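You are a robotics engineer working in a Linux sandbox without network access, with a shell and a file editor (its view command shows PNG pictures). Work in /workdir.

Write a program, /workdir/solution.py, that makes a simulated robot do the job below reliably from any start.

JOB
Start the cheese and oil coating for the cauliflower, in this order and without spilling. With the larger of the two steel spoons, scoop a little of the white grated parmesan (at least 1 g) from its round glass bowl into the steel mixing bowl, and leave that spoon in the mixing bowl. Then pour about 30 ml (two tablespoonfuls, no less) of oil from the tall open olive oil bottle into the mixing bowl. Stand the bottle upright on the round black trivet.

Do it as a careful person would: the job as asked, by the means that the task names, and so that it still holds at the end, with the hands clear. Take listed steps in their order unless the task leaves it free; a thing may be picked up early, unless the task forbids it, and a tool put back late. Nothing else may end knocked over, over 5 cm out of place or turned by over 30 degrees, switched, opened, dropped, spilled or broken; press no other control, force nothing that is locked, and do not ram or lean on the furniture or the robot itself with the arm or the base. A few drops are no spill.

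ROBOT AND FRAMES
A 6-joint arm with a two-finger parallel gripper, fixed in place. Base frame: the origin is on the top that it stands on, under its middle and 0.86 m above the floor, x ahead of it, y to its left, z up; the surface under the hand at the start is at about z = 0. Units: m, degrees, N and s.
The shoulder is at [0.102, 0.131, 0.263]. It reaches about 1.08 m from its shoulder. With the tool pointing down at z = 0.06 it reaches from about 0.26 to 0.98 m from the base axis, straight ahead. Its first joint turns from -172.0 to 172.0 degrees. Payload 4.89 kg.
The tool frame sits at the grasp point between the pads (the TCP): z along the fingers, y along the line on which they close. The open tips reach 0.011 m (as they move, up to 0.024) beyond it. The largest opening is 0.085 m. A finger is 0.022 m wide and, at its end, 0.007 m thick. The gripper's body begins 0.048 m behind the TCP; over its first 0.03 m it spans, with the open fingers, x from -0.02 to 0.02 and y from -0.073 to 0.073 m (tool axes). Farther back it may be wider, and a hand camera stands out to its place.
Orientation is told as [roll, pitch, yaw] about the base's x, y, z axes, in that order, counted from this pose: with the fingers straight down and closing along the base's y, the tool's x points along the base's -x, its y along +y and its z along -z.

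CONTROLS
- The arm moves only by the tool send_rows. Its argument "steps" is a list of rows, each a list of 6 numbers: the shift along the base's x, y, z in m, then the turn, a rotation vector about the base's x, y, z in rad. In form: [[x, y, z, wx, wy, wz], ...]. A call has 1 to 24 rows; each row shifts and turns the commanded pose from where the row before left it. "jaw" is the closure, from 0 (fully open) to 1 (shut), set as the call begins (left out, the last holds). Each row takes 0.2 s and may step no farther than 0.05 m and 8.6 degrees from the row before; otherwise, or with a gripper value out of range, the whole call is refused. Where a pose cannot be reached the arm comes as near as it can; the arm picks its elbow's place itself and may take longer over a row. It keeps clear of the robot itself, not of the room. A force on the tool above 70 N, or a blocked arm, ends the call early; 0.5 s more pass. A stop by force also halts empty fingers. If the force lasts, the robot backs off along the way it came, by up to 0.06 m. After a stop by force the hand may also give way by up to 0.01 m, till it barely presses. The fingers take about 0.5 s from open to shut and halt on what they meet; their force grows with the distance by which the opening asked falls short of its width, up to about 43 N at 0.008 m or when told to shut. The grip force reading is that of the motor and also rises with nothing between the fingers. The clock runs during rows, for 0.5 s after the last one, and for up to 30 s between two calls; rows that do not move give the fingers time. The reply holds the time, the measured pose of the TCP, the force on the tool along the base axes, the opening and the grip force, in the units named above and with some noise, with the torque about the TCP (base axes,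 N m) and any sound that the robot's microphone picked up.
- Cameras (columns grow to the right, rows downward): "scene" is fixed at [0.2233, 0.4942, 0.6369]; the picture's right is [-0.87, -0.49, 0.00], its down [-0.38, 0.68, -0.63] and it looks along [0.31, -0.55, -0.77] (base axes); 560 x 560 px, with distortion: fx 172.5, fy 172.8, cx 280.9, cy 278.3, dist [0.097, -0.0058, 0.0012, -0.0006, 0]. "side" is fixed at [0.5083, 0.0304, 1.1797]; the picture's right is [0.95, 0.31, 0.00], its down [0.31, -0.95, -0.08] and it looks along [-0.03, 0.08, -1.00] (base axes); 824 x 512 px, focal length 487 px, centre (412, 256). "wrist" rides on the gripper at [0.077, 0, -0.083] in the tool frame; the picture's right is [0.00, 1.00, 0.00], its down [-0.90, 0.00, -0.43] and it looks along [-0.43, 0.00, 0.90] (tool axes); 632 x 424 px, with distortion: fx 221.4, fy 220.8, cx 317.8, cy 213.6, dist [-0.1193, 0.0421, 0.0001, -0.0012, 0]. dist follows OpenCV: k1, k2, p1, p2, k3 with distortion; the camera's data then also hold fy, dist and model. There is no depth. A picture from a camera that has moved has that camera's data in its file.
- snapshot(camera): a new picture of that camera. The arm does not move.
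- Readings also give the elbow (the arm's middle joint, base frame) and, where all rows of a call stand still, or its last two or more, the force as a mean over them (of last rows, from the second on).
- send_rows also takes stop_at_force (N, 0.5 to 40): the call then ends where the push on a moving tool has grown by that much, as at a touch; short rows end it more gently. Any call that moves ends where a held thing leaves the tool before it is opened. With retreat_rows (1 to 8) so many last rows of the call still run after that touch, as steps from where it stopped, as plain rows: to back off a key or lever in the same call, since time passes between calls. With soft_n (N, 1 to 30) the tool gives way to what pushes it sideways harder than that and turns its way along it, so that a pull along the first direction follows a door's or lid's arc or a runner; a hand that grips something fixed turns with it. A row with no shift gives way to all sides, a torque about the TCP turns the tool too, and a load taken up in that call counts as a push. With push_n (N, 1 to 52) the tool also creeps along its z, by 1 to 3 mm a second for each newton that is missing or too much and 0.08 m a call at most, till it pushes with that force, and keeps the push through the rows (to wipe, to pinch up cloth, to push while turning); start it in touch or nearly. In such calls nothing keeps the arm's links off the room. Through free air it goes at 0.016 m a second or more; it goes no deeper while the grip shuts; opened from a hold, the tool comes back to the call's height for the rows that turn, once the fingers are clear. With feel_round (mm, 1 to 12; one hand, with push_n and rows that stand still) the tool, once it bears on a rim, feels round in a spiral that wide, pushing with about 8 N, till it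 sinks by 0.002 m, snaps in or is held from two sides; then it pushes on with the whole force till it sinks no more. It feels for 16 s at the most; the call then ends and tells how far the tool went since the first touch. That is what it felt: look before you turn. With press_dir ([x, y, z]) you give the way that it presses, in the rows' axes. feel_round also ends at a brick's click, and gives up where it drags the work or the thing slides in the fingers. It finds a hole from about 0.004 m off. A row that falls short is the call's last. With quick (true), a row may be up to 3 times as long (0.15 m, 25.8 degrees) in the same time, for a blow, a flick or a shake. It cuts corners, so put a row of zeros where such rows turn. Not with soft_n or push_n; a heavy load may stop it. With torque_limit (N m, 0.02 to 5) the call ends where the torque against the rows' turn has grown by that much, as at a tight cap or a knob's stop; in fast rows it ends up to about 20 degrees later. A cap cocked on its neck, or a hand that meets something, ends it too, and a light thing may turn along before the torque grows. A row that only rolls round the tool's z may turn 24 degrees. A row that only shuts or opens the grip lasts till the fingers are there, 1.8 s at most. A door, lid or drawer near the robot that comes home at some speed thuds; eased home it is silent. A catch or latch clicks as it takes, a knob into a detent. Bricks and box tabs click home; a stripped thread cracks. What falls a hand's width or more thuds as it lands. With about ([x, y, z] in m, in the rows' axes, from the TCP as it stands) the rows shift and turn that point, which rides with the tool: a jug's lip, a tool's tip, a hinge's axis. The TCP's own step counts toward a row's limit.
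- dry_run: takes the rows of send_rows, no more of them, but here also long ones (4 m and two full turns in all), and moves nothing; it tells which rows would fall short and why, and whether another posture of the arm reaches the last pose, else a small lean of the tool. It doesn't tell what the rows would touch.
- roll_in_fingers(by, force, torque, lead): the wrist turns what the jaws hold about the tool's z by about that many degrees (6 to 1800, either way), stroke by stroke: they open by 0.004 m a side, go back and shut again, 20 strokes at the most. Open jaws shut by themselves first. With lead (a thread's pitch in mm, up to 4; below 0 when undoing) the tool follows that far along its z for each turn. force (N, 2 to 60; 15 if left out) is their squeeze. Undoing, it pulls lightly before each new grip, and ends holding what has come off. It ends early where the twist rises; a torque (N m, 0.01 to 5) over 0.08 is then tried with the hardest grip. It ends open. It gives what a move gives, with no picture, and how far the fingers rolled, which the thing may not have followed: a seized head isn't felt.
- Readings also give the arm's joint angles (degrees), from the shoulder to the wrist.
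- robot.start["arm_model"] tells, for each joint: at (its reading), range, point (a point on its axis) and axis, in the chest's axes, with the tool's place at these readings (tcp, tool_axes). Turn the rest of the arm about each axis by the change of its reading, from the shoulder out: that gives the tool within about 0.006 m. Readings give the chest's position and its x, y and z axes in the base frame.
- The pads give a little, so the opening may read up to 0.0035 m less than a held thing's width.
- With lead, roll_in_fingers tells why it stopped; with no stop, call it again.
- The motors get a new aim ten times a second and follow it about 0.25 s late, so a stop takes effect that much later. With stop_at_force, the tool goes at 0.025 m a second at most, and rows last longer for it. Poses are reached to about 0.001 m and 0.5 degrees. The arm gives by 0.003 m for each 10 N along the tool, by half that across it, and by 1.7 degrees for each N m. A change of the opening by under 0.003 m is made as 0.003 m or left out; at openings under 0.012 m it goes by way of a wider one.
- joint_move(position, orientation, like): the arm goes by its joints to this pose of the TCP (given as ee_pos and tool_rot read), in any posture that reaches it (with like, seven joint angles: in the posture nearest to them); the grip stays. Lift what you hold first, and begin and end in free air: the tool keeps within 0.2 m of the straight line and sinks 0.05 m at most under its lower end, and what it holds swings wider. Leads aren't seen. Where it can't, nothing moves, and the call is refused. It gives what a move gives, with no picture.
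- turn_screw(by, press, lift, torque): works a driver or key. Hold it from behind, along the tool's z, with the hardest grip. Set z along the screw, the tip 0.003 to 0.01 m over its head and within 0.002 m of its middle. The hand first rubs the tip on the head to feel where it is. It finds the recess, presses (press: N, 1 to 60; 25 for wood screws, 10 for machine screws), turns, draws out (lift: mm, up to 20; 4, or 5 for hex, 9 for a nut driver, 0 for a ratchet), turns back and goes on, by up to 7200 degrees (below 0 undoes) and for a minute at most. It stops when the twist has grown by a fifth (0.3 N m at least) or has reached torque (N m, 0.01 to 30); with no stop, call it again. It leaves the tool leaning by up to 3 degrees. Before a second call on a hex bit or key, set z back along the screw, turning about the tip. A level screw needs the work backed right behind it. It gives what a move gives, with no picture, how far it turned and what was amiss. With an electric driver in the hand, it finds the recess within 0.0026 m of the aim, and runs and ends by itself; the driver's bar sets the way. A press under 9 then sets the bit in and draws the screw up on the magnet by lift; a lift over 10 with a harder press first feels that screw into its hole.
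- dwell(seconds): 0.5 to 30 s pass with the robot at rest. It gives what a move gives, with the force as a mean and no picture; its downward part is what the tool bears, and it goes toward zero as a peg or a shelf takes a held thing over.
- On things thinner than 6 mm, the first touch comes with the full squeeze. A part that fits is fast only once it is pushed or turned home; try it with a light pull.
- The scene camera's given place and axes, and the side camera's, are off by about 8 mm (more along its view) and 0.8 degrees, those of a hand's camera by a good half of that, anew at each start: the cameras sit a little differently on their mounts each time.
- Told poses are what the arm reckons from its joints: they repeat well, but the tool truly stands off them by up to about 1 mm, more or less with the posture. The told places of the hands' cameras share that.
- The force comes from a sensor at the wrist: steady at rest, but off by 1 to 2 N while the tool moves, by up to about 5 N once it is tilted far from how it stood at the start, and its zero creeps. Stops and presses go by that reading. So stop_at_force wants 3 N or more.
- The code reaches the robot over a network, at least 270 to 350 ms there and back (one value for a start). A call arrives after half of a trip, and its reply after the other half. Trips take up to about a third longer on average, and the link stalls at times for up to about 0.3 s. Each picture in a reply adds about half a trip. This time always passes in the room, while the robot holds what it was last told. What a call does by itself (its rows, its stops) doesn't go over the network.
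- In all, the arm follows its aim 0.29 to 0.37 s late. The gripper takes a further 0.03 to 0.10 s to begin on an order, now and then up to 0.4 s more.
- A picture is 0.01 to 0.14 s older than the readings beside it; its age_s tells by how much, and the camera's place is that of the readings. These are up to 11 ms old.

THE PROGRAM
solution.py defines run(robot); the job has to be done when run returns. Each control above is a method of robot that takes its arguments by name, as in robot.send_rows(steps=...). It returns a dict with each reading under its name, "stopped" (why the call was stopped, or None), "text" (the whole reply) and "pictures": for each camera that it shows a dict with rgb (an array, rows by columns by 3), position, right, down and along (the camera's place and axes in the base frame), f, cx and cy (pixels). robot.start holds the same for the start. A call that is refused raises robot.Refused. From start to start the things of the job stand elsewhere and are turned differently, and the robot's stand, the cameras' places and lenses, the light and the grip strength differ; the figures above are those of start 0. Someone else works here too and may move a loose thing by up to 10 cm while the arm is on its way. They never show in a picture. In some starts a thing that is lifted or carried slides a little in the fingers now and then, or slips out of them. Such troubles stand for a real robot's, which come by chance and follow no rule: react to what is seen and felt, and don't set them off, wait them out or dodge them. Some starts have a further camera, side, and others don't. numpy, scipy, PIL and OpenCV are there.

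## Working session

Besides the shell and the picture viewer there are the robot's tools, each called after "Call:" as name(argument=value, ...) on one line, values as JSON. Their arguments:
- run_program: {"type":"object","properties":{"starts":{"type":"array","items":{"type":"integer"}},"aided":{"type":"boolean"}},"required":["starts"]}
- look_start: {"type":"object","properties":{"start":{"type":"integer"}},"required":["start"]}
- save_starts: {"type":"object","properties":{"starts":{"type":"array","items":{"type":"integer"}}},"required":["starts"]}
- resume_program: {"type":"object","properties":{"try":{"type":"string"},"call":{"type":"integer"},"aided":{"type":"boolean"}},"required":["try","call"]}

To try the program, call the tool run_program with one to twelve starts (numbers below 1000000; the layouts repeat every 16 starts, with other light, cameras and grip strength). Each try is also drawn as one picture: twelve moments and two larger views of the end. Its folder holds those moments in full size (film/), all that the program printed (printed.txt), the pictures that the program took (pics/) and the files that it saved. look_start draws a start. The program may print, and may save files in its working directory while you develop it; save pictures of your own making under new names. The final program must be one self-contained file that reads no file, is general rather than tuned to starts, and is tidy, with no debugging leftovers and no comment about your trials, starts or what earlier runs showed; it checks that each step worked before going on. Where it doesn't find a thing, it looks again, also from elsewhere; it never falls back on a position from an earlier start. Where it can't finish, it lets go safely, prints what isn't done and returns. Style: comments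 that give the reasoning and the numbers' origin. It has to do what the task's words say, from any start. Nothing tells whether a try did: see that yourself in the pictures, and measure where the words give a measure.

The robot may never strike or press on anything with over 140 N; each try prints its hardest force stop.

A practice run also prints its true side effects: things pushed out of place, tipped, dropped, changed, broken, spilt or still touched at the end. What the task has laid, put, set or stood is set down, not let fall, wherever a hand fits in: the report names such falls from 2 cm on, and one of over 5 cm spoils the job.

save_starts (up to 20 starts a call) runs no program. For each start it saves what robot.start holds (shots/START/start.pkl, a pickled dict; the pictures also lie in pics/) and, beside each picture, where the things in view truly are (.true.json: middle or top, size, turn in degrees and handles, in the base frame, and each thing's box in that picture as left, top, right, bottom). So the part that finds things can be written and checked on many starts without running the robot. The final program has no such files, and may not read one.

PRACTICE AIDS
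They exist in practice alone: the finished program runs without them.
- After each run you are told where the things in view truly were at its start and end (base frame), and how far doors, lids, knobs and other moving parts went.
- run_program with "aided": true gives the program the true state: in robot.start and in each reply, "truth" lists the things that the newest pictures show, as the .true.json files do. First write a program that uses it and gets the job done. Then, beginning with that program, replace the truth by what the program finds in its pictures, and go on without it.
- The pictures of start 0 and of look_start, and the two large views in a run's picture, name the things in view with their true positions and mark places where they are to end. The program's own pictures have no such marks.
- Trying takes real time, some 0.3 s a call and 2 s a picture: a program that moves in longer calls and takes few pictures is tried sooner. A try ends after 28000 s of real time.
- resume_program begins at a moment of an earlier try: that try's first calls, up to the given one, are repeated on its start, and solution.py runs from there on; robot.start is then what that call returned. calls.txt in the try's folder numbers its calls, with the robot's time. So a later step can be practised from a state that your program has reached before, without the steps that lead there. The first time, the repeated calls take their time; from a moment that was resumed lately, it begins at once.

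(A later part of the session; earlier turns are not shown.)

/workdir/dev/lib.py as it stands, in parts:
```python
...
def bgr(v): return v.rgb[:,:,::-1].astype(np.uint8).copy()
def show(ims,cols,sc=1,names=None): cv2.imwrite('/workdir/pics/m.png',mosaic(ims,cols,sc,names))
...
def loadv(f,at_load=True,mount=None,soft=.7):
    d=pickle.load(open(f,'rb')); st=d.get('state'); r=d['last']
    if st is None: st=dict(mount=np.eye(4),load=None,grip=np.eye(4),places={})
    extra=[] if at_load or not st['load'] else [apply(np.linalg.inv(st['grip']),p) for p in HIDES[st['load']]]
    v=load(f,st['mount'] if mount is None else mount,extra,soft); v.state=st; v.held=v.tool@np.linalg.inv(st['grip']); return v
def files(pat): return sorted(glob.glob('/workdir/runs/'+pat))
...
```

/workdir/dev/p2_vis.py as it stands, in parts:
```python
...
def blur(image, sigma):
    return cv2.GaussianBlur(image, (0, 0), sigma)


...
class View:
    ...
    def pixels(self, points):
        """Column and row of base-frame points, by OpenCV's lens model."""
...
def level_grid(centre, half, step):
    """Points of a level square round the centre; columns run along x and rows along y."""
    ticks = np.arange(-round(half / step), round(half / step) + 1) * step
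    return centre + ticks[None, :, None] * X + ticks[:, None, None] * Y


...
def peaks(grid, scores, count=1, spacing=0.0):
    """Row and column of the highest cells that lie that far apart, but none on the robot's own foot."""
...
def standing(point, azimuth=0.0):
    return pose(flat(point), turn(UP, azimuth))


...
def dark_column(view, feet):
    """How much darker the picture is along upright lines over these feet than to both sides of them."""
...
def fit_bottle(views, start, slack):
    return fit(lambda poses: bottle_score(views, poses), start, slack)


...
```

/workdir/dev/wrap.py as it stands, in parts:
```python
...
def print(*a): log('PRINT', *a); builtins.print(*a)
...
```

Call:
run_program(starts=[394,395,396,397,398,399], aided=true)

```text
start 394: the program ran to its end; ended at 1488 s after 3496 calls; force stops 0; side effects: spoon is still touched; picture: runs/035_start394/film.png
truly, at the start (base frame, m): spoon middle [0.451, -0.52, 0.009], turned 20.0 degrees; parmesan bowl middle [0.377, 0.103, 0.022], turned -45.0 degrees; small mixing bowl middle [0.216, -0.286, 0.039], turned 167.0 degrees; olive oil bottle middle [0.637, -0.677, 0.144], turned 61.0 degrees; trivet middle [0.601, -0.332, 0.009], turned -45.0 degrees
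truly, at the end (base frame, m): spoon middle [0.455, -0.534, 0.097], turned 20.0 degrees; parmesan bowl middle [0.377, 0.103, 0.022], turned -45.0 degrees; small mixing bowl middle [0.216, -0.286, 0.039], turned 167.0 degrees; olive oil bottle middle [0.637, -0.677, 0.144], turned 61.0 degrees; trivet middle [0.601, -0.332, 0.009], turned -45.0 degrees; lid middle [0.573, -0.643, 0.01], turned -45.0 degrees; teaspoon middle [0.675, -0.498, 0.007], turned -41.0 degrees; seasoning dish middle [0.424, -0.238, 0.012], turned -46.0 degrees; whisk middle [0.845, -0.519, 0.023], turned 47.0 degrees; pepper dish middle [0.344, -0.149, 0.012], turned -45.0 degrees; garlic dish middle [0.645, -0.184, 0.012], turned -47.0 degrees
truly, parts that move: dial turns from 0 (shut) to 355 (open) degrees: 0 at the start, 0 to 0 on the way, 0 at the end; hot plate dial turns from 0 (shut) to -240 (open) degrees: -0 at the start, -0 to -0 on the way, -0 at the end
setup failed the fingers shut to 0 mm, which is not the spoon
Stopped: flip test over. Not done: cheese into the bowl, spoon left in the bowl, oil into the bowl, bottle on the trivet.

start 395: the program ran to its end; ended at 151 s after 67 calls; force stops 0; side effects: herb dish was pushed out of place; spoon is still touched; picture: runs/035_start395/film.png
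truly, at the start (base frame, m): spoon middle [0.639, -0.529, 0.009], turned -123.0 degrees; parmesan bowl middle [0.66, -0.038, 0.022], turned -45.0 degrees; small mixing bowl middle [0.51, -0.398, 0.039], turned 73.0 degrees; olive oil bottle middle [0.727, -0.789, 0.144], turned -28.0 degrees; trivet middle [0.884, -0.474, 0.009], turned -45.0 degrees; salt dish middle [0.552, -0.212, 0.012], turned -46.0 degrees; pepper dish middle [0.627, -0.29, 0.012], turned -45.0 degrees
truly, at the end (base frame, m): spoon middle [0.656, -0.507, 0.104], turned 62.0 degrees; parmesan bowl middle [0.66, -0.038, 0.022], turned -45.0 degrees; small mixing bowl middle [0.51, -0.398, 0.039], turned 73.0 degrees; olive oil bottle middle [0.727, -0.789, 0.144], turned -28.0 degrees; trivet middle [0.884, -0.474, 0.009], turned -45.0 degrees; seasoning dish middle [0.704, -0.431, 0.012], turned -53.0 degrees; pepper dish middle [0.627, -0.29, 0.012], turned -45.0 degrees; salt dish middle [0.552, -0.212, 0.012], turned -46.0 degrees; lid middle [0.856, -0.785, 0.01], turned -45.0 degrees; garlic dish middle [0.928, -0.326, 0.012], turned -48.0 degrees; glass oil cup middle [0.834, -0.228, 0.022], turned -45.0 degrees; teaspoon middle [0.958, -0.64, 0.007], turned -41.0 degrees; butter pat middle [0.755, -0.143, 0.016]; butter pat middle [0.725, -0.133, 0.011]; butter bowl middle [0.741, -0.133, 0.021], turned -45.0 degrees; butter pat middle [0.753, -0.111, 0.022]
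Stopped: flip test over. Not done: cheese into the bowl, spoon left in the bowl, oil into the bowl, bottle on the trivet.

start 396: the program ran to its end; ended at 149 s after 63 calls; force stops 0; side effects: spoon is still touched; picture: runs/035_start396/film.png
truly, at the start (base frame, m): spoon middle [0.68, 0.001, 0.009], turned -23.0 degrees; parmesan bowl middle [0.188, 0.353, 0.022], turned 1.0 degrees; small mixing bowl middle [0.391, -0.103, 0.039], turned 122.0 degrees; olive oil bottle middle [0.852, 0.194, 0.144], turned -104.0 degrees; trivet middle [0.66, 0.19, 0.009], turned 0.0 degrees; butter pat middle [0.311, 0.354, 0.022]; butter bowl middle [0.319, 0.33, 0.021], turned 0.0 degrees; butter pat middle [0.335, 0.332, 0.016]; butter pat middle [0.307, 0.319, 0.011]; glass oil cup middle [0.451, 0.328, 0.022], turned 0.0 degrees; pepper dish middle [0.348, 0.138, 0.012], turned 0.0 degrees; oven glove middle [0.239, 0.571, 0.014], turned 2.0 degrees; salt dish middle [0.24, 0.14, 0.012], turned -1.0 degrees; garlic dish middle [0.587, 0.326, 0.012], turned -3.0 degrees; seasoning dish middle [0.468, 0.132, 0.012], turned -1.0 degrees; cauliflower middle [0.045, 0.326, 0.052], turned 0.0 degrees
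truly, at the end (base frame, m): spoon middle [0.675, 0.002, 0.081], turned -24.0 degrees; parmesan bowl middle [0.188, 0.353, 0.022], turned 1.0 degrees; small mixing bowl middle [0.391, -0.103, 0.039], turned 122.0 degrees; olive oil bottle middle [0.852, 0.194, 0.144], turned -104.0 degrees; trivet middle [0.66, 0.19, 0.009], turned 0.0 degrees; lid middle [0.86, -0.05, 0.01], turned 0.0 degrees; teaspoon middle [0.83, 0.125, 0.007], turned 4.0 degrees; seasoning dish middle [0.468, 0.132, 0.012], turned -1.0 degrees; garlic dish middle [0.587, 0.326, 0.012], turned -3.0 degrees; pepper dish middle [0.348, 0.138, 0.012], turned 0.0 degrees; whisk middle [0.965, 0.23, 0.023], turned 92.0 degrees; glass oil cup middle [0.451, 0.328, 0.022], turned 0.0 degrees; pastry brush middle [1.035, 0.22, 0.006], turned 88.0 degrees
setup failed the held thing has slipped
Stopped: flip test over. Not done: cheese into the bowl, spoon left in the bowl, oil into the bowl, bottle on the trivet.

start 397: the program ran to its end; ended at 122 s after 58 calls; force stops 0; side effects: spoon is still touched; picture: runs/035_start397/film.png
truly, at the start (base frame, m): spoon middle [0.356, -0.52, 0.009], turned -136.0 degrees; parmesan bowl middle [0.386, 0.109, 0.022], turned -42.0 degrees; small mixing bowl middle [0.208, -0.311, 0.039], turned 166.0 degrees; olive oil bottle middle [0.751, -0.423, 0.144], turned -43.0 degrees; trivet middle [0.521, -0.364, 0.009], turned 49.0 degrees
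truly, at the end (base frame, m): spoon middle [0.357, -0.521, 0.096], turned -137.0 degrees; parmesan bowl middle [0.386, 0.109, 0.022], turned -42.0 degrees; small mixing bowl middle [0.208, -0.311, 0.039], turned 166.0 degrees; olive oil bottle middle [0.751, -0.423, 0.144], turned -43.0 degrees; trivet middle [0.521, -0.364, 0.009], turned 49.0 degrees; lid middle [0.573, -0.643, 0.01], turned -45.0 degrees; seasoning dish middle [0.424, -0.238, 0.012], turned -46.0 degrees; teaspoon middle [0.675, -0.499, 0.007], turned -41.0 degrees; pepper dish middle [0.344, -0.149, 0.012], turned -45.0 degrees; garlic dish middle [0.645, -0.184, 0.012], turned -48.0 degrees
truly, parts that move: dial turns from 0 (shut) to 355 (open) degrees: 0 at the start, 0 to 0 on the way, 0 at the end
setup failed the fingers shut to 0 mm, which is not the spoon
Stopped: flip test over. Not done: cheese into the bowl, spoon left in the bowl, oil into the bowl, bottle on the trivet.

start 398: the program ran to its end; ended at 103 s after 52 calls; force stops 0; side effects: spoon is still touched; picture: runs/035_start398/film.png
truly, at the start (base frame, m): spoon middle [0.688, -0.581, 0.009], turned 139.0 degrees; parmesan bowl middle [0.695, -0.073, 0.022], turned -45.0 degrees; small mixing bowl middle [0.458, -0.516, 0.039], turned -142.0 degrees; olive oil bottle middle [0.719, -0.798, 0.144], turned 115.0 degrees; trivet middle [0.919, -0.509, 0.009], turned -45.0 degrees
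truly, at the end (base frame, m): spoon middle [0.688, -0.581, 0.097], turned 139.0 degrees; parmesan bowl middle [0.695, -0.073, 0.022], turned -45.0 degrees; small mixing bowl middle [0.458, -0.516, 0.039], turned -142.0 degrees; olive oil bottle middle [0.719, -0.798, 0.144], turned 115.0 degrees; trivet middle [0.919, -0.509, 0.009], turned -45.0 degrees; seasoning dish middle [0.743, -0.415, 0.012], turned -46.0 degrees; pepper dish middle [0.662, -0.325, 0.012], turned -45.0 degrees; lid middle [0.891, -0.82, 0.01], turned -45.0 degrees; teaspoon middle [0.994, -0.675, 0.007], turned -41.0 degrees; garlic dish middle [0.964, -0.361, 0.012], turned -47.0 degrees; salt dish middle [0.587, -0.247, 0.012], turned -46.0 degrees; glass oil cup middle [0.869, -0.263, 0.022], turned -45.0 degrees; butter pat middle [0.79, -0.178, 0.016]; butter pat middle [0.761, -0.168, 0.011]; butter bowl middle [0.777, -0.168, 0.021], turned -45.0 degrees
setup failed no pose of the arm has room for the next move
Stopped: flip test over. Not done: cheese into the bowl, spoon left in the bowl, oil into the bowl, bottle on the trivet.

start 399: the program ran to its end; ended at 224 s after 98 calls; force stops 0; side effects: spoon is still touched; picture: runs/035_start399/film.png
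truly, at the start (base frame, m): spoon middle [0.603, 0.026, 0.009], turned 27.0 degrees; parmesan bowl middle [0.193, 0.34, 0.022], turned 0.0 degrees; small mixing bowl middle [0.386, -0.054, 0.039], turned -1.0 degrees; olive oil bottle middle [0.863, 0.039, 0.144], turned 17.0 degrees; trivet middle [0.66, 0.19, 0.009], turned 0.0 degrees; seasoning dish middle [0.468, 0.132, 0.012], turned -1.0 degrees; pepper dish middle [0.348, 0.138, 0.012], turned 0.0 degrees
truly, at the end (base frame, m): spoon middle [0.605, 0.028, 0.097], turned 27.0 degrees; parmesan bowl middle [0.193, 0.34, 0.022], turned 0.0 degrees; small mixing bowl middle [0.398, -0.06, 0.039], turned -61.0 degrees; olive oil bottle middle [0.863, 0.039, 0.144], turned 17.0 degrees; trivet middle [0.66, 0.19, 0.009], turned 0.0 degrees; seasoning dish middle [0.468, 0.132, 0.012], turned -1.0 degrees; pepper dish middle [0.348, 0.138, 0.012], turned 0.0 degrees; lid middle [0.86, -0.05, 0.01], turned 0.0 degrees; teaspoon middle [0.83, 0.125, 0.007], turned 4.0 degrees; garlic dish middle [0.587, 0.326, 0.012], turned -3.0 degrees; glass oil cup middle [0.451, 0.328, 0.022], turned 0.0 degrees; salt dish middle [0.24, 0.14, 0.012], turned -1.0 degrees; butter pat middle [0.335, 0.332, 0.016]; butter bowl middle [0.319, 0.33, 0.021], turned 0.0 degrees; butter pat middle [0.307, 0.319, 0.011]; whisk middle [0.965, 0.23, 0.023], turned 92.0 degrees
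Trying again: the spoon is face down
Stopped: flip test over. Not done: cheese into the bowl, spoon left in the bowl, oil into the bowl, bottle on the trivet.
```

```bash
cd /workdir/runs; for s in 394; do grep -v "DRY" 035_start$s/log.txt | sed -n '/search_spoon/,$p' | cut -c1-170 | head -60; grep -c DRY 035_start$s/log.txt; grep DRY 035_start$s/log.txt | sed -n '1p;100p;1000p;3000p' | cut -c1-250; done
```

```text
#26 snap ['search_spoon', 'add_cheese']
    lying_spoons 0.41 [0.208 0.148 0.   ] err=[-243  668    0] yaw 1/20.0 pitch,roll 0,0/0 cpu 1.8
    lying_spoons 0.37 [0.56  0.137 0.   ] err=[109 657   0] yaw 128/20.0 pitch,roll 0,0/0 cpu 1.8
    lying_spoons 0.42 [ 0.588 -0.227  0.   ] err=[137 293   0] yaw 39/20.0 pitch,roll 0,0/0 cpu 3.1
    lying_spoons 0.30 [0.499 0.212 0.   ] err=[ 48 732   0] yaw 132/20.0 pitch,roll 0,0/0 cpu 3.1
    leaning_spoon 0.23 [0.291 0.097 0.041] err=[-156  616   40] yaw -8/20.0 pitch,roll 26,0/0 cpu 1.0
#28 _send2 send_10 t=63.6 real=153 p=[0.4701, -0.1682, 0.1001] q=[-48, 14, 0, 136, 151, 74, 91] F=[-0.4, 1.1, 0.4] gap=0.0241  
#29 snap ['search_spoon', 'add_cheese']
#31 _send2 send_9 t=67.4 real=162 p=[0.6967, -0.3662, 0.0997] q=[-45, 45, 0, 79, 120, 75, 74] F=[-0.3, 1.1, 0.3] gap=0.0241  
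#32 snap ['search_spoon', 'add_cheese']
    spoon_in_space 0.15 [ 0.589 -0.232  0.001] err=[136 290   1] yaw 40/20.0 pitch,roll 0,-15/0 cpu 2.3
#66 _send2 send_18 t=86.6 real=225 p=[0.5933, -0.0804, 0.3297] q=[-28, 8, 0, 97, 98, 77, 10] F=[-0.6, 0.7, -0.3] gap=0.0241  
#67 _send2 send_18 t=91.1 real=234 p=[0.4105, 0.1688, 0.3337] q=[0, -11, 0, 115, 92, 81, -80] F=[0.3, -0.3, 0.0] gap=0.0241  
#68 _send2 send_18 t=95.6 real=242 p=[0.2302, 0.2678, 0.2003] q=[26, -12, 0, 136, 110, 83, -154] F=[0.2, -0.1, 0.3] gap=0.0241  
#69 snap ['search_spoon', 'add_cheese']
#71 _send2 send_18 t=101.3 real=254 p=[0.2617, 0.1748, 0.2066] q=[8, -21, 0, 141, 106, 87, -51] F=[0.7, -0.1, 0.4] gap=0.0241  
#72 _send2 send_18 t=105.8 real=262 p=[0.2594, 0.0917, 0.2069] q=[-9, -30, 0, 145, 101, 92, 50] F=[0.6, -0.4, -0.3] gap=0.0241  
#73 _send2 send_18 t=110.3 real=270 p=[0.2323, 0.027, 0.2001] q=[-27, -39, 0, 149, 96, 97, 153] F=[1.0, -0.1, -0.3] gap=0.0241  
#74 snap ['search_spoon', 'add_cheese']
    spoon_in_space 0.15 [0.213 0.127 0.037] err=[-242  646   36] yaw -1/20.0 pitch,roll -27,8/0 cpu 1.9
#76 _send2 send_7 t=115.5 real=282 p=[0.3828, 0.0028, 0.3198] q=[-19, -15, 0, 119, 89, 95, 160] F=[0.2, -0.2, -0.5] gap=0.0241  
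#77 snap ['search_spoon', 'add_cheese']
    lying_spoons 0.46 [ 0.056 -0.312  0.   ] err=[-395  208    0] yaw 89/20.0 pitch,roll 0,0/0 cpu 1.5
    lying_spoons 0.37 [0.455 0.247 0.   ] err=[  4 767   0] yaw -33/20.0 pitch,roll 0,0/0 cpu 1.5
    lying_spoons 0.42 [ 0.589 -0.227  0.   ] err=[138 293   0] yaw 39/20.0 pitch,roll 0,0/0 cpu 3.0
    lying_spoons 0.29 [0.497 0.214 0.   ] err=[ 46 734   0] yaw 133/20.0 pitch,roll 0,0/0 cpu 3.0
    leaning_spoon 0.30 [0.438 0.058 0.043] err=[-16 578  42] yaw 163/20.0 pitch,roll 17,0/0 cpu 0.9
#79 _send2 send_13 t=125.5 real=308 p=[0.418, -0.0233, 0.232] q=[-23, -9, 0, 129, 113, 92, 76] F=[0.3, 0.1, 0.0] gap=0.0241  
#80 _send2 send_13 t=129.0 real=313 p=[0.4271, -0.0412, 0.1599] q=[-27, -3, 0, 140, 136, 89, -7] F=[0.0, 0.1, 0.4] gap=0.0241  
#81 snap ['search_spoon', 'add_cheese']
#83 _send2 send_6 t=132.2 real=320 p=[0.4719, 0.103, 0.1602] q=[-4, 4, 0, 132, 136, 90, 15] F=[0.4, 0.2, 0.7] gap=0.0241  
#84 snap ['search_spoon', 'add_cheese']
    leaning_spoon 0.19 [0.443 0.064 0.037] err=[-11 585  36] yaw 171/20.0 pitch,roll 21,1/0 cpu 1.4
#155 _send2 send_20 t=161.5 real=413 p=[-0.0361, -0.2852, 0.2001] q=[-145, -33, 0, 154, 131, 79, -44] F=[0.5, -0.4, 0.1] gap=0.0241  
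#156 snap ['search_spoon', 'add_cheese']
#168 _send2 send_8 t=168.3 real=430 p=[0.1422, -0.3364, 0.1406] q=[-94, -3, 0, 152, 162, 96, 25] F=[0.5, -0.3, 0.1] gap=0.0241  
#169 snap ['search_spoon', 'add_cheese']
    spoon_in_space 0.04 [ 0.055 -0.318  0.   ] err=[-396  202    0] yaw 89/20.0 pitch,roll 0,0/0 cpu 2.2
#171 _send2 send_13 t=175.2 real=445 p=[0.5525, -0.1913, 0.14] q=[-29, 21, 0, 115, 136, 104, 91] F=[0.6, -0.7, 0.7] gap=0.0241  
#172 snap ['search_spoon', 'add_cheese']
#174 _send2 send_7 t=178.7 real=452 p=[0.6092, -0.3303, 0.1603] q=[-48, 30, 0, 95, 120, 75, 70] F=[-0.8, 1.4, -0.2] gap=0.0241  
#175 snap ['search_spoon', 'add_cheese']
    spoon_in_space 0.16 [ 0.577 -0.229  0.001] err=[127 289   1] yaw 45/20.0 pitch,roll -1,15/0 cpu 2.2
#177 _send2 send_8 t=184.4 real=465 p=[0.5576, -0.1089, 0.2212] q=[-33, 11, 0, 109, 111, 79, 45] F=[-0.1, 0.2, -0.2] gap=0.0241  
#178 snap ['search_spoon', 'add_cheese']
    lying_spoons 0.46 [ 0.514 -0.242  0.   ] err=[ 63 278   0] yaw 11/20.0 pitch,roll 0,0/0 cpu 1.8
    lying_spoons 0.40 [ 0.24  -0.325  0.   ] err=[-211  195    0] yaw 71/20.0 pitch,roll 0,0/0 cpu 1.8
    lying_spoons 0.46 [ 0.589 -0.227  0.   ] err=[138 293   0] yaw 40/20.0 pitch,roll 0,0/0 cpu 3.6
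    lying_spoons 0.33 [ 0.667 -0.25   0.   ] err=[216 270   0] yaw 111/20.0 pitch,roll 0,0/0 cpu 3.6
#180 _send2 send_11 t=194.0 real=487 p=[0.4312, -0.1733, 0.1177] q=[-44, 8, 0, 136, 145, 89, 95] F=[0.2, 0.8, 0.7] gap=0.0241  
#181 snap ['search_spoon', 'add_cheese']
#183 _send2 send_11 t=198.3 real=497 p=[0.5065, -0.3277, 0.1402] q=[-47, 27, 0, 101, 115, 96, 153] F=[0.4, -0.1, -0.1] gap=0.0241  
#184 snap ['search_spoon', 'add_cheese']
    spoon_in_space 0.09 [ 0.515 -0.246  0.   ] err=[ 64 274   0] yaw 13/20.0 pitch,roll 0,0/0 cpu 2.1
#186 _send2 send_11 t=204.7 real=511 p=[0.4708, -0.1684, 0.1005] q=[-48, 14, 0, 136, 151, 75, 91] F=[-0.6, 0.9, 0.7] gap=0.0241  
#187 snap ['search_spoon', 'add_cheese']
#189 _send2 send_9 t=208.5 real=520 p=[0.698, -0.3651, 0.1002] q=[-45, 45, 0, 78, 120, 75, 74] F=[-1.1, 1.1, 0.3] gap=0.0241  
#190 snap ['search_spoon', 'add_cheese']
    spoon_in_space 0.15 [ 0.59  -0.219  0.012] err=[140 300  12] yaw 40/20.0 pitch,roll 2,3/0 cpu 2.1
#192 _send2 send_16 t=215.6 real=536 p=[0.4326, 0.107, 0.2203] q=[-13, -8, 0, 132, 118, 76, 66] F=[0.3, 0.6, -0.6] gap=0.0241  
3329
#33 DRY ['reaches', '<genexpr>'] would fall short: row 23, 24 (row 23: the arm would meet the robot's body; short by 0.032 m and 15.0 degrees; another posture of the arm reaches the last pose)
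#152 DRY ['reaches', '<genexpr>'] would fall short: row 21, 22, 23, 24 (row 21: the arm would meet the robot's body; short by 0.045 m and 3.0 degrees; no clear posture reaches the last pose from here)
#1113 DRY ['reaches', '<genexpr>'] would fall short: row 22, 23, 24 (row 22: the arm would meet the robot's body; short by 0.097 m and 10.0 degrees; no clear posture reaches the last pose from here; it does with the tool turned by [-17
#3116 DRY ['reaches', '<genexpr>'] would fall short: row 10, 11, 12, 13, 14, 15, 16, 17, 18, 19, 20, 21, 22, 23, 24 (row 10: the arm would meet the robot's body; short by 0.043 m and 8.0 degrees; another posture of the arm reaches the 
```

```bash
cd /workdir/runs; for s in 395 399; do echo == $s; grep -v "DRY\|lying_spoons\|snap" 035_start$s/log.txt | sed -n '/spoon_in_space/,$p' | cut -c1-190 | head -48; done
```

```text
== 395
    spoon_in_space 0.38 [ 0.639 -0.528  0.   ] err=[0 1 0] yaw -123/-123.0 pitch,roll 0,0/0 cpu 2.1
    choose (0, -25) room 0.228
#34 _send2 send_12 t=74.1 real=176 p=[0.6693, -0.4813, 0.1152] q=[-39, 51, 0, 71, 126, 118, -98] F=[-1.5, -0.6, -0.3] gap=0.0243  
    fit_spoon 0.49 [ 0.64  -0.528  0.   ] err=[1 1 0] yaw -123/-123.0 pitch,roll 0,0/0 cpu 0.1
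#36 _send2 send_20 t=79.8 real=187 p=[0.6704, -0.4803, 0.0279] q=[-39, 58, 0, 71, 134, 118, -98] F=[-1.7, -0.5, -0.9] gap=0.0243  
#37 _send2 send_2 t=81.5 real=191 p=[0.6703, -0.4803, 0.0277] q=[-39, 58, 0, 71, 134, 118, -98] F=[-1.17, -0.48, -0.86] gap=0.0112  
#38 _send2 send_8 t=84.2 real=198 p=[0.6696, -0.4804, 0.1159] q=[-39, 51, 0, 71, 126, 118, -98] F=[-1.0, -0.8, -2.3] gap=0.0112  
#39 _send2 send_12 t=87.7 real=206 p=[0.6697, -0.4803, 0.2618] q=[-39, 42, 0, 64, 110, 118, -98] F=[-1.0, -0.7, -2.4] gap=0.0112  
    choose (180, 0, 0) room 0.103
#42 _send2 send_23 t=94.5 real=222 p=[0.7032, -0.4291, 0.2618] q=[-59, 56, 0, 44, 48, 32, -147] F=[1.5, -0.9, 3.6] gap=0.0112  
#43 _send2 send_9 t=97.5 real=233 p=[0.703, -0.4289, 0.1548] q=[-59, 62, 0, 50, 59, 32, -147] F=[1.3, -0.5, 2.7] gap=0.0112  
    TRUTH [0.721, -0.404, 0.103] 51.0 103
#45 _send2 send_15 t=105.3 real=282 p=[0.6243, -0.5531, 0.105] q=[-64, 60, 0, 50, 86, 56, -129] F=[1.0, 0.0, 1.8] gap=0.0 stopped in row 8: the held thing left the tool; the commanded pose i
    TRUTH [0.655, -0.507, 0.015] 62.0 167
#47 _send2 send_2 t=107.6 real=292 p=[0.6243, -0.553, 0.1048] q=[-64, 60, 0, 50, 87, 56, -129] F=[1.04, -0.1, 1.96] gap=0.024  
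SETUP DONE
#48 _send2 send_2 t=109.1 real=296 p=[0.6243, -0.553, 0.1048] q=[-64, 60, 0, 50, 87, 56, -129] F=[1.07, -0.09, 2.0] gap=0.024  
#49 _send2 send_6 t=111.3 real=304 p=[0.6242, -0.5529, 0.1602] q=[-64, 57, 0, 48, 81, 56, -129] F=[0.5, -0.4, 1.6] gap=0.024  
#51 _send2 send_10 t=115.1 real=315 p=[0.6599, -0.4595, 0.22] q=[-43, 37, 0, 76, 122, 102, -124] F=[-0.2, 0.0, -1.0] gap=0.024  
    leaning_spoon 0.26 [ 0.523 -0.35   0.047] err=[-131  151   39] yaw -80/62.0 pitch,roll 38,-1/167 cpu 0.9
#54 _send2 send_17 t=124.9 real=348 p=[0.5794, -0.4777, 0.1813] q=[-53, 34, 0, 85, 122, 89, -23] F=[0.6, -0.3, 0.2] gap=0.024  
#55 _send2 send_17 t=129.4 real=361 p=[0.5097, -0.4808, 0.1599] q=[-64, 31, 0, 93, 121, 75, 75] F=[0.0, -0.8, 0.2] gap=0.024  
#58 _send2 send_9 t=133.6 real=375 p=[0.7468, -0.5635, 0.1394] q=[-44, 71, 0, 22, 91, 105, 96] F=[-1.0, -0.7, -0.7] gap=0.024  
    spoon_in_space 0.32 [ 0.661 -0.507  0.001] err=[ 4  1 -5] yaw 58/62.0 pitch,roll -1,-15/167 cpu 2.2
    choose (0, 0) room 0.201
#62 _send2 send_7 t=139.8 real=397 p=[0.6487, -0.5152, 0.1176] q=[-54, 45, 0, 79, 135, 80, 67] F=[0.9, -0.3, 0.1] gap=0.024  
    fit_spoon 0.48 [ 0.659 -0.508  0.001] err=[ 2  0 -5] yaw 60/62.0 pitch,roll -0,-15/167 cpu 0.1
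#64 _send2 send_21 t=145.7 real=417 p=[0.6465, -0.5168, 0.0301] q=[-54, 53, 0, 80, 143, 80, 66] F=[0.2, -0.5, 0.5] gap=0.024  
#65 _send2 send_2 t=147.6 real=422 p=[0.6465, -0.5167, 0.0299] q=[-54, 52, 0, 81, 144, 80, 66] F=[-0.01, -0.07, 0.47] gap=0.009  
#66 _send2 send_8 t=150.2 real=430 p=[0.6464, -0.5167, 0.1186] q=[-54, 45, 0, 79, 134, 80, 66] F=[-0.1, 0.1, -1.1] gap=0.009  
    held_spoon 0.57 [ 0.662 -0.506  0.09 ] err=[ 4  2 -5] yaw 58/62.0 pitch,roll -2,-13/167 cpu 0.5
    heap_on 0.0001
    GRAMS 0.11 off 4.9 mm 1.5 deg
PRINT Stopped: flip test over. Not done: cheese into the bowl, spoon left in the bowl, oil into the bowl, bottle on the trivet.
mount [ 4.1697 -1.5704 -9.0231]
== 399
    spoon_in_space 0.34 [0.603 0.024 0.   ] err=[ 0 -2  0] yaw 28/27.0 pitch,roll 0,0/0 cpu 2.2
    choose (0, -25) room 0.107
#34 _send2 send_13 t=75.6 real=173 p=[0.5546, -0.0009, 0.1161] q=[-27, 19, 0, 140, 177, 66, 128] F=[0.7, 0.0, 0.5] gap=0.024  
    fit_spoon 0.43 [0.603 0.025 0.   ] err=[ 0 -1  0] yaw 27/27.0 pitch,roll 0,0/0 cpu 0.1
#36 _send2 send_20 t=81.3 real=184 p=[0.5544, -0.0004, 0.0278] q=[-27, 37, 0, 140, 195, 66, 128] F=[0.4, -0.1, 0.2] gap=0.024  
#37 _send2 send_2 t=82.9 real=188 p=[0.5544, -0.0004, 0.0277] q=[-27, 37, 0, 140, 195, 66, 128] F=[0.36, 0.23, 0.45] gap=0.0112  
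#38 _send2 send_8 t=85.6 real=195 p=[0.5543, -0.0003, 0.1162] q=[-27, 18, 0, 140, 177, 66, 128] F=[0.3, -0.6, -0.2] gap=0.0112  
#39 _send2 send_12 t=89.0 real=203 p=[0.5537, -0.0002, 0.2614] q=[-27, -4, 0, 132, 145, 66, 128] F=[0.8, 0.1, -0.5] gap=0.0112  
    choose (0, 0, 0) room 0.074
#42 _send2 send_15 t=94.1 real=215 p=[0.6688, 0.021, 0.2702] q=[-24, 14, 0, 129, 184, 55, 53] F=[0.8, -0.4, -0.7] gap=0.0112  
#43 _send2 send_15 t=98.2 real=224 p=[0.7051, 0.0791, 0.2624] q=[-21, 33, 0, 125, 221, 44, -20] F=[1.2, -0.5, -0.7] gap=0.0112  
   !!MOVED small mixing bowl [0.386, -0.054, 0.039] [0.385, -0.052, 0.04]
#44 _send2 send_9 t=101.0 real=230 p=[0.7053, 0.0789, 0.155] q=[-21, 50, 0, 122, 235, 44, -20] F=[1.0, -0.3, 0.3] gap=0.0112  
    TRUTH [0.731, 0.092, 0.104] 28.0 100
   !!MOVED small mixing bowl [0.385, -0.052, 0.04] [0.403, -0.058, 0.039]
#46 _send2 send_15 t=106.9 real=246 p=[0.6177, 0.033, 0.1393] q=[-33, 50, 0, 136, 240, 35, -31] F=[1.1, 0.1, -0.6] gap=0.0112 stopped in row 5: the force on the tool changed by as much as wa
    TRUTH [0.653, 0.051, 0.091] 28.0 112
#48 _send2 send_2 t=109.2 real=252 p=[0.6176, 0.0331, 0.1394] q=[-33, 50, 0, 136, 241, 35, -31] F=[0.93, 0.07, -0.29] gap=0.024  
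SETUP DONE
#49 _send2 send_2 t=110.6 real=254 p=[0.6176, 0.0331, 0.1394] q=[-33, 50, 0, 136, 241, 35, -31] F=[0.9, 0.07, -0.22] gap=0.024  
#50 _send2 send_4 t=112.5 real=259 p=[0.6175, 0.033, 0.1607] q=[-33, 46, 0, 137, 238, 35, -31] F=[0.5, 0.0, -0.4] gap=0.024  
#52 _send2 send_11 t=116.4 real=266 p=[0.638, -0.0467, 0.3209] q=[-24, 9, 0, 100, 111, 74, -84] F=[0.7, -0.2, 0.2] gap=0.024  
#55 _send2 send_16 t=125.0 real=283 p=[0.5822, 0.0602, 0.2065] q=[-11, 11, 0, 115, 127, 82, 28] F=[0.8, 0.3, 1.0] gap=0.024  
#56 _send2 send_16 t=129.4 real=289 p=[0.4812, 0.1406, 0.1173] q=[0, 12, 0, 131, 144, 90, 140] F=[-0.1, -0.2, 0.4] gap=0.024  
#59 _send2 send_9 t=133.5 real=299 p=[0.6209, -0.1183, 0.1177] q=[-25, 26, 0, 110, 136, 90, 134] F=[-0.3, 0.1, 0.2] gap=0.024  
    spoon_in_space 0.39 [0.592 0.019 0.019] err=[ 0 -2  0] yaw 26/26.0 pitch,roll 2,-180/177 cpu 1.9
    choose (0, -25) room 0.081
#63 _send2 send_10 t=139.9 real=312 p=[0.5183, -0.0159, 0.117] q=[-32, 15, 0, 146, 177, 65, 124] F=[0.9, -0.3, 1.0] gap=0.024  
    fit_spoon 0.45 [0.593 0.02  0.019] err=[ 1 -1  0] yaw 26/26.0 pitch,roll 2,-180/177 cpu 0.1
   !!MOVED small mixing bowl [0.403, -0.058, 0.039] [0.399, -0.06, 0.039]
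#65 _send2 send_20 t=145.6 real=322 p=[0.5192, -0.0145, 0.0285] q=[-32, 36, 0, 145, 197, 65, 125] F=[1.2, 0.2, 2.1] gap=0.024  
#66 _send2 send_2 t=147.3 real=326 p=[0.5192, -0.0145, 0.0283] q=[-32, 36, 0, 145, 197, 65, 125] F=[0.59, -0.03, 0.87] gap=0.0124  
#67 _send2 send_8 t=149.9 real=332 p=[0.5192, -0.0147, 0.1165] q=[-32, 15, 0, 145, 176, 65, 125] F=[1.1, -0.1, -1.0] gap=0.0124  
PRINT Trying again: the spoon is face down
#68 _send2 send_5 t=151.9 real=335 p=[0.5193, -0.0148, 0.1165] q=[-32, 15, 0, 145, 176, 65, 125] F=[1.03, -0.03, -0.6] gap=0.0124  
#69 _send2 send_13 t=155.6 real=343 p=[0.5189, -0.0148, 0.2861] q=[-32, -12, 0, 134, 137, 65, 125] F=[0.9, 0.0, 0.0] gap=0.0124  
    choose (0, 0, 0) room 0.064
#72 _send2 send_15 t=160.6 real=355 p=[0.6513, 0.0067, 0.2999] q=[-26, 8, 0, 130, 178, 55, 52] F=[0.9, -0.3, -0.2] gap=0.0124  
#73 _send2 send_15 t=164.7 real=364 p=[0.7023, 0.0777, 0.2868] q=[-21, 29, 0, 125, 218, 44, -19] F=[1.1, -1.0, -0.4] gap=0.0124  
#74 _send2 send_9 t=167.5 real=371 p=[0.7024, 0.0773, 0.1777] q=[-21, 47, 0, 123, 233, 44, -19] F=[1.6, -0.3, -0.3] gap=0.0124  
    TRUTH [0.731, 0.093, 0.101] 28.0 78
#76 _send2 send_15 t=180.1 real=398 p=[0.5425, -0.0059, 0.029] q=[-15, 30, 0, 124, 151, 93, -42] F=[0.0, -0.5, 1.5] gap=0.0124  
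    TRUTH [0.608, 0.028, 0.018] 28.0 9
#78 _send2 send_2 t=182.3 real=404 p=[0.5423, -0.0058, 0.029] q=[-15, 30, 0, 125, 152, 92, -42] F=[0.21, 0.0, 0.81] gap=0.024  
#79 _send2 send_2 t=183.8 real=406 p=[0.5423, -0.0059, 0.029] q=[-15, 30, 0, 125, 152, 92, -42] F=[0.15, 0.03, 0.67] gap=0.024  
#80 _send2 send_11 t=187.1 real=411 p=[0.542, -0.006, 0.1599] q=[-15, 12, 0, 120, 131, 92, -42] F=[0.2, 0.0, -0.4] gap=0.024  
#82 _send2 send_6 t=190.0 real=416 p=[0.6155, -0.0076, 0.2973] q=[-14, 9, 0, 101, 111, 90, -34] F=[-0.4, -0.3, -0.2] gap=0.024  
#85 _send2 send_13 t=198.6 real=434 p=[0.5884, 0.069, 0.2151] q=[-4, 15, 0, 106, 115, 94, 55] F=[0.1, -0.3, 0.1] gap=0.024  
```

```bash
cd /workdir/runs; grep -v "DRY" 035_start394/log.txt | sed -n '1,/search_spoon/p' | cut -c1-170; grep -n "lying_spoons\|spoon_in_space" 035_start394/log.txt | awk '{print $1,$2,$3,$4,$5,$6,$7,$8,$9,$10,$11}' | tail -8; tail -22 035_start394/log.txt | cut -c1-170
```

```text
#1 snap ['__init__', '_init2']
#2 _send2 send_6 t=2.5 real=5 p=[0.0909, -0.4887, 0.4505] q=[-102, -2, 0, 92, 89, 90, -102] F=[0.1, 0.3, 0.1] gap=0.0851  
#3 snap ['survey', '_run_module_as_main']
#5 _send2 send_18 t=7.8 real=14 p=[0.5189, -0.0557, 0.4662] q=[-23, -6, 0, 93, 86, 89, -57] F=[-0.2, -0.2, 0.0] gap=0.0851  
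#6 _send2 send_18 t=12.2 real=22 p=[0.1531, 0.4228, 0.4805] q=[59, -10, 0, 94, 84, 89, -10] F=[0.3, 0.1, 0.0] gap=0.0851  
#7 snap ['survey', '_run_module_as_main']
#9 _send2 send_8 t=15.5 real=29 p=[0.3709, 0.3344, 0.4298] q=[28, -14, 0, 108, 105, 87, -13] F=[-0.5, 1.1, -0.1] gap=0.0851  
#10 snap ['survey', '_run_module_as_main']
#12 _send2 send_8 t=18.8 real=36 p=[0.4357, 0.1089, 0.48] q=[-3, -16, 0, 98, 82, 90, -17] F=[0.1, 0.5, 0.0] gap=0.0851  
#13 snap ['survey', '_run_module_as_main']
#15 _send2 send_8 t=22.1 real=45 p=[0.4843, -0.1217, 0.4301] q=[-36, -16, 0, 110, 104, 85, -21] F=[-0.4, 1.3, 0.1] gap=0.0851  
#16 snap ['survey', '_run_module_as_main']
#18 _send2 send_8 t=25.3 real=53 p=[0.3336, -0.3009, 0.4804] q=[-67, -14, 0, 97, 82, 89, -24] F=[0.7, 0.8, -0.2] gap=0.0851  
#19 snap ['survey', '_run_module_as_main']
#21 _send2 send_8 t=28.6 real=60 p=[0.1699, -0.4702, 0.4304] q=[-95, -10, 0, 105, 105, 84, -25] F=[0.1, 0.1, 0.3] gap=0.0851  
#22 snap ['survey', '_run_module_as_main']
    calibrate 492
    find mixing bowl 0.52 [ 0.214 -0.284  0.   ] err=[-2  2  0] yaw 0/167.0 pitch,roll 0,0/0 cpu 0.9
    find parmesan 0.34 [0.375 0.105 0.   ] err=[-2  2  0] yaw 0/-45.0 pitch,roll 0,0/0 cpu 1.4
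    find trivet 0.52 [ 0.601 -0.333  0.   ] err=[ 0 -1  0] yaw 0/-45.0 pitch,roll 0,0/0 cpu 0.8
    find bottle 0.64 [0.084 0.444 0.   ] err=[-553 1121    0] yaw 64/61.0 pitch,roll 0,0/0 cpu 10.5
    find_cauliflower 0.65 [0.26  0.182 0.   ] err=[ -2 -16   1] yaw 0/-45.0 pitch,roll 0,0/0 cpu 0.1
#23 _send2 send_2 t=49.2 real=119 p=[0.1702, -0.4701, 0.4304] q=[-95, -10, 0, 105, 105, 84, -25] F=[0.13, 0.17, 0.38] gap=0.0241  
#25 _send2 send_13 t=53.6 real=127 p=[0.3079, -0.1091, 0.22] q=[-59, -23, 0, 139, 102, 84, 20] F=[-0.5, 0.3, -0.1] gap=0.0241  
#26 snap ['search_spoon', 'add_cheese']
3457: lying_spoons 0.34 [ 0.505 -0.425 0. ] err=[54 95 0]
3476: spoon_in_space 0.06 [ 0.253 -0.002 0. ] err=[-198 518 0]
3481: spoon_in_space 0.40 [ 0.451 -0.52 0. ] err=[0 0 0]
3495: lying_spoons 0.88 [ 0.456 -0.533 0. ] err=[1 1 0]
3496: lying_spoons 0.33 [ 0.653 -0.619 0. ] err=[198 -85 0]
3497: lying_spoons 0.88 [ 0.456 -0.533 0. ] err=[1 1 0]
3498: lying_spoons 0.33 [ 0.653 -0.619 0. ] err=[198 -85 0]
3503: spoon_in_space 0.34 [ 0.455 -0.534 0. ] err=[0 0 0]
    lying_spoons 0.88 [ 0.456 -0.533  0.   ] err=[1 1 0] yaw 20/21.0 pitch,roll 0,0/0 cpu 1.4
    lying_spoons 0.33 [ 0.653 -0.619  0.   ] err=[198 -85   0] yaw -114/21.0 pitch,roll 0,0/0 cpu 1.4
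    lying_spoons 0.88 [ 0.456 -0.533  0.   ] err=[1 1 0] yaw 20/21.0 pitch,roll 0,0/0 cpu 1.4
    lying_spoons 0.33 [ 0.653 -0.619  0.   ] err=[198 -85   0] yaw -114/21.0 pitch,roll 0,0/0 cpu 1.4
#3484 _send2 send_8 t=1469.7 real=9656 p=[0.4015, -0.4457, 0.1183] q=[-66, 24, 0, 112, 137, 89, 93] F=[-0.7, 0.9, 0.3] gap=0.0241  
#3485 snap ['search_spoon', 'add_cheese']
#3487 _send2 send_5 t=1472.8 real=9660 p=[0.4661, -0.4974, 0.2006] q=[-57, 29, 0, 89, 116, 104, 103] F=[-0.2, -0.3, -0.8] gap=0.0241  
#3488 snap ['search_spoon', 'add_cheese']
    spoon_in_space 0.34 [ 0.455 -0.534  0.   ] err=[0 0 0] yaw 20/21.0 pitch,roll 0,0/0 cpu 1.8
    choose (0, 0) room 0.003
#3491 _send2 send_5 t=1477.5 real=9668 p=[0.4418, -0.5393, 0.1153] q=[-68, 35, 0, 95, 130, 85, 91] F=[-1.0, 1.5, 0.2] gap=0.0241  
#3492 snap ['grasp_spoon', '<genexpr>']
    fit_spoon 0.38 [ 0.455 -0.534  0.   ] err=[0 0 0] yaw 20/21.0 pitch,roll 0,0/0 cpu 0.1
#3493 _send2 send_20 t=1483.0 real=9675 p=[0.4415, -0.5383, 0.0277] q=[-67, 43, 0, 97, 141, 85, 92] F=[-0.9, 1.4, 0.5] gap=0.0241  
#3494 _send2 send_2 t=1484.5 real=9676 p=[0.4415, -0.5383, 0.0278] q=[-68, 43, 0, 97, 141, 85, 92] F=[-0.85, 1.21, 0.6] gap=0.0089  
#3495 _send2 send_8 t=1487.0 real=9680 p=[0.4414, -0.5384, 0.1156] q=[-67, 34, 0, 95, 131, 85, 92] F=[-1.2, 1.0, -1.3] gap=0.0089  
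#3496 snap ['pick_spoon', 'add_cheese']
    held_spoon 0.58 [ 0.455 -0.533  0.088] err=[0 1 0] yaw 19/20.0 pitch,roll 1,-0/1 cpu 0.4
    heap_on 0.0
    GRAMS 0.00 off 2.4 mm 1.3 deg
PRINT Stopped: flip test over. Not done: cheese into the bowl, spoon left in the bowl, oil into the bowl, bottle on the trivet.
mount [-2.0512 -2.0899 -8.053 ]
```

```bash
cd /workdir/dev; sed -n '/^def search_grid/,/^def spoon_score/p' p2_vis.py; sed -n '/^def dark_column/,/^def held_bottle/p' p2_vis.py; grep -n "^FINDERS" -A6 p2_vis.py; sed -n '/^def search_bottle/,/^def bottle_grip/p' p3_job.py
```

```text
def search_grid(centre, half, height, margin):
    step = float(np.clip(half / 100, 0.0015, 0.0025))     # about a pixel, in close and in far views
    return level_grid(flat(centre) + height * UP, half + margin, step), step


def standing(point, azimuth=0.0):
    return pose(flat(point), turn(UP, azimuth))


# ---------------------------------------------------------------- finding the things
# Each finder searches a square round a centre and returns the thing's pose and a score.

def fit_rim(views, name, near, enough=0.6):
    return fit(lambda poses: outline_score(views, placed(poses, RIMS[name]), enough), standing(near),
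               [0.002, 0.002, 0, 0, 0, 0], rounds=6)


def find_bowl(views, centre, half):
    grid, step = search_grid(centre, half, BOWL_HEIGHT, BOWL_RADIUS)
    scores = outline_map(from_above(views, grid, edge_direction), RIMS['mixing bowl'], step)
    return best_of(fit_rim(views, 'mixing bowl', grid[cell]) for cell in peaks(grid, scores, 3, 0.03))


def find_trivet(views, centre, half):
    """A ring whose inside is filled with parallel ribs."""
    grid, step = search_grid(centre, half, TRIVET_HEIGHT - 0.002, TRIVET_RADIUS)
    edges = from_above(views, grid, edge_direction)
    ribs = np.hypot(*(gather(part(edges), band(0, 0.07), step) for part in (np.real, np.imag)))
    cell = next(peaks(grid, outline_map(edges, RIMS['trivet'], step) + np.minimum(ribs, 0.4)))
    T, score = fit_rim(views, 'trivet', grid[cell])
    return T, score * min(1, ribs[cell] / 0.2)


def find_parmesan(views, centre, half):
    """A round white heap inside a glass rim. Salt, butter and timer are smaller or lack the rim."""
    grid, step = search_grid(centre, half, HEAP_HEIGHT, GLASS_RADIUS)
    white = from_above(views, grid, whiteness)
    heap = gather(white, band(0.6 * HEAP_RADIUS, 0.9 * HEAP_RADIUS), step) - gather(white, band(0.044, 0.055), step)
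    fits = [(fit_rim(views, 'parmesan', grid[cell]), heap[cell]) for cell in peaks(grid, heap, 4, 0.04)]
    return best_of((T, score * share) for (T, score), share in fits)


def find_cauliflower(views, centre, half):
    grid, step = search_grid(centre, half, 0.6 * CAULIFLOWER_HEIGHT, CAULIFLOWER_RADIUS)
    white = from_above(views, grid, whiteness)
    scores = gather(white, band(0, 0.065), step) - gather(white, band(0.085, 0.11), step)
    cell = next(peaks(grid, scores))
    return standing(grid[cell]), scores[cell]


def spoon_score(views, poses):
def dark_column(view, feet):
    """How much darker the picture is along upright lines over these feet than to both sides of them."""
    aside = np.cross(feet - view.camera[:3, 3], UP)
    aside *= 0.055 / (np.linalg.norm(aside, axis=-1, keepdims=True) + 1e-6)
    darkness = cv2.erode(blur(np.log(view.rgb[..., [0, 2]].mean(2) + 10), 1), np.ones((3, 3)))    # wipes out the print
    total = seen = 0
    for height in np.linspace(0.02, 0.12, 6):
        pixels = [view.pixels(feet + height * UP + side * aside) for side in (-1, 0, 1)]
        left, middle, right = (read(darkness, place) for place in pixels)
        free = np.min([read(view.free, place) for place in pixels], 0)
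        total, seen = total + free * np.clip(np.minimum(left, right) - middle, -0.2, 0.6), seen + free
    return total / 6, seen / 6


def bottle_score(views, poses):
    return outline_score(views, lambda view: bottle_outline(view, poses))


def fit_bottle(views, start, slack):
    return fit(lambda poses: bottle_score(views, poses), start, slack)


def find_bottle(views, centre, half):
    """The standing bottle: a dark column of oil in all views, and the contours of its glass."""
    grid = level_grid(flat(centre), half, 0.008)
    dark, seen = np.sum([dark_column(view, grid) for view in views], 0)
    scores = blur(dark / (seen + 0.5), 1)
    fits = [(fit_bottle(views, standing(grid[cell], azimuth), [0.006, 0.006, 0, 10, 0, 0]), scores[cell])
            for cell in peaks(grid, scores, 3, 0.06) for azimuth in (0, 30, 60)]
    rough, score = best_of((T, score + darker) for (T, score), darker in fits)
    # Turned to either side it looks equally wide, so with its place known all turns are tried afresh.
    return best_of(fit_bottle(views, standing(rough[:3, 3], azimuth), [0.002, 0.002, 0, 5, 0, 0])
                   for azimuth in range(0, 90, 15))[0], score


def held_bottle(view, taken):
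608:FINDERS = {'mixing bowl': (find_bowl, 0.38), 'parmesan': (find_parmesan, 0.2), 'trivet': (find_trivet, 0.3),
609-           'bottle': (find_bottle, 0.62)}
610-# Likewise for a spoon that lies, leans or is held, a near bottle, a rim under the hand and the oil's line.
611-LIES, LEANS, HELD, STANDS, RIM_SHOWS, OIL_SHOWS = 0.22, 0.34, 0.17, 0.27, 0.25, 0.3
612-
613-
614-# ---------------------------------------------------------------- the oil
def search_bottle(worker):
    """Views from the left, the right and the middle give the bottle's place and how it is turned."""
    for attempt in range(3):
        views, radial = [], azimuth_of(worker.place('bottle') - SHOULDER)
        for aside in (40, -40, 0):
            for share, distance in product((1, 0.75, 0.5, 0.25), (0.43 + 0.05 * attempt, 0.5 + 0.05 * attempt)):
                axes = fingers_level(radial + share * aside, 50 - CAMERA_LEAN)
                sight = cos(50) * heading(radial + share * aside) - sin(50) * UP
                T = pose(worker.place('bottle') + 0.1 * UP - distance * sight - axes @ CAMERA, axes)
                if worker.room([T]) > 0.025 and worker.route(T):
                    worker.travel(T)
                    views.append(worker.look())
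                    break
        bottle, score = find_bottle(views, worker.place('bottle'), SEARCH + 0.06 * attempt) if views else (None, 0)
        if score > FINDERS['bottle'][1]:
            on_trivet = np.linalg.norm(bottle[:3, 3] - worker.place('trivet')) < TRIVET_RADIUS
            worker.places['bottle'] = shifted(bottle, on_trivet * TRIVET_HEIGHT * UP)
            return
    raise Trouble('no upright bottle was found')


def measure_bottle(worker):
    """Measure how the bottle sits in the pads. Tells whether they are seen and felt to hold its body."""
    worker.look()
    view = worker.view_of_load(softness=1.2)
    bottle, score = held_bottle(view, view.tool @ inverse(worker.first_grip))
    worker.grip = inverse(bottle) @ view.tool
    return score > STANDS and worker.arm.gap > BODY_GAP[0]


def check_bottle(worker):
    if not measure_bottle(worker) or abs(worker.grip[2, 3] - GRIP_HEIGHT) > SLIDE:
        raise Mishap('the bottle has slid in the fingers')


def bottle_grip(short=0.0, dip=10):
```

```bash
cd /workdir/dev; cat > t122.py <<'E'
from lib import *
d=files('035_start394')[0]
m=loadv(sorted(glob.glob(d+'/v026*'))[0]).state['mount']
vs=[loadv(f,mount=m) for f in sorted(glob.glob(d+'/v*survey*'))]
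ims=[]
for v in vs:
    im=bgr(v)
    for p,c in (((0.084,0.444),(0,0,255)),((0.637,-0.677),(0,255,0))):
        px=v.pixels(np.array([[*p,0.0],[*p,.288]]))
        for q in px:
            if np.all(np.abs(q)<2000): cv2.circle(im,tuple(int(x) for x in q),5,c,1)
    ims.append(im)
show([ims[i] for i in (0,1,2,4,5,6)],2,1)
grid=level_grid(np.array([.62,0,0]),.85,.008)
dark,seen=np.sum([dark_column(v,grid) for v in vs],0); sc=blur(dark/(seen+.5),1)
for cell in peaks(grid,sc,8,.06):
    print(grid[cell],'dark %.2f seen %.1f'%(sc[cell],seen[cell]),['%.2f'%fit_bottle(vs,standing(grid[cell],a),[.006,.006,0,10,0,0])[1] for a in (0,30,60)])
E
python3 t122.py; grep -h "find bottle" ../runs/02[3-9]_*/log.txt ../runs/03*_*/log.txt | awk '{print $3}' | sort -n | head -30 | tr '\n' ' '
```

```text
[0.092 0.44  0.   ] dark 0.39 seen 1.0 ['0.22', '0.23', '0.25']
[ 0.668 -0.72   0.   ] dark 0.38 seen 2.0 ['0.35', '0.29', '0.25']
[-0.028  0.304  0.   ] dark 0.36 seen 1.0 ['0.15', '0.10', '0.18']
[0.036 0.336 0.   ] dark 0.35 seen 1.0 ['0.27', '0.26', '0.26']
[ 0.628 -0.656  0.   ] dark 0.35 seen 3.8 ['0.59', '0.60', '0.60']
[0.26  0.288 0.   ] dark 0.30 seen 2.5 ['0.09', '0.09', '0.07']
[ 0.972 -0.088  0.   ] dark 0.29 seen 2.0 ['0.04', '0.06', '0.04']
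[ 0.412 -0.216  0.   ] dark 0.25 seen 3.0 ['0.05', '0.03', '0.04']
0.64 0.84 0.84 0.86 0.86 0.87 0.87 0.89 0.90 0.90 0.90 0.90 0.91 0.91 0.91 0.91 0.92 0.92 0.93 0.94 0.94 0.95 0.95 0.95 0.95 0.96 0.96 0.96 0.96 0.96 
```

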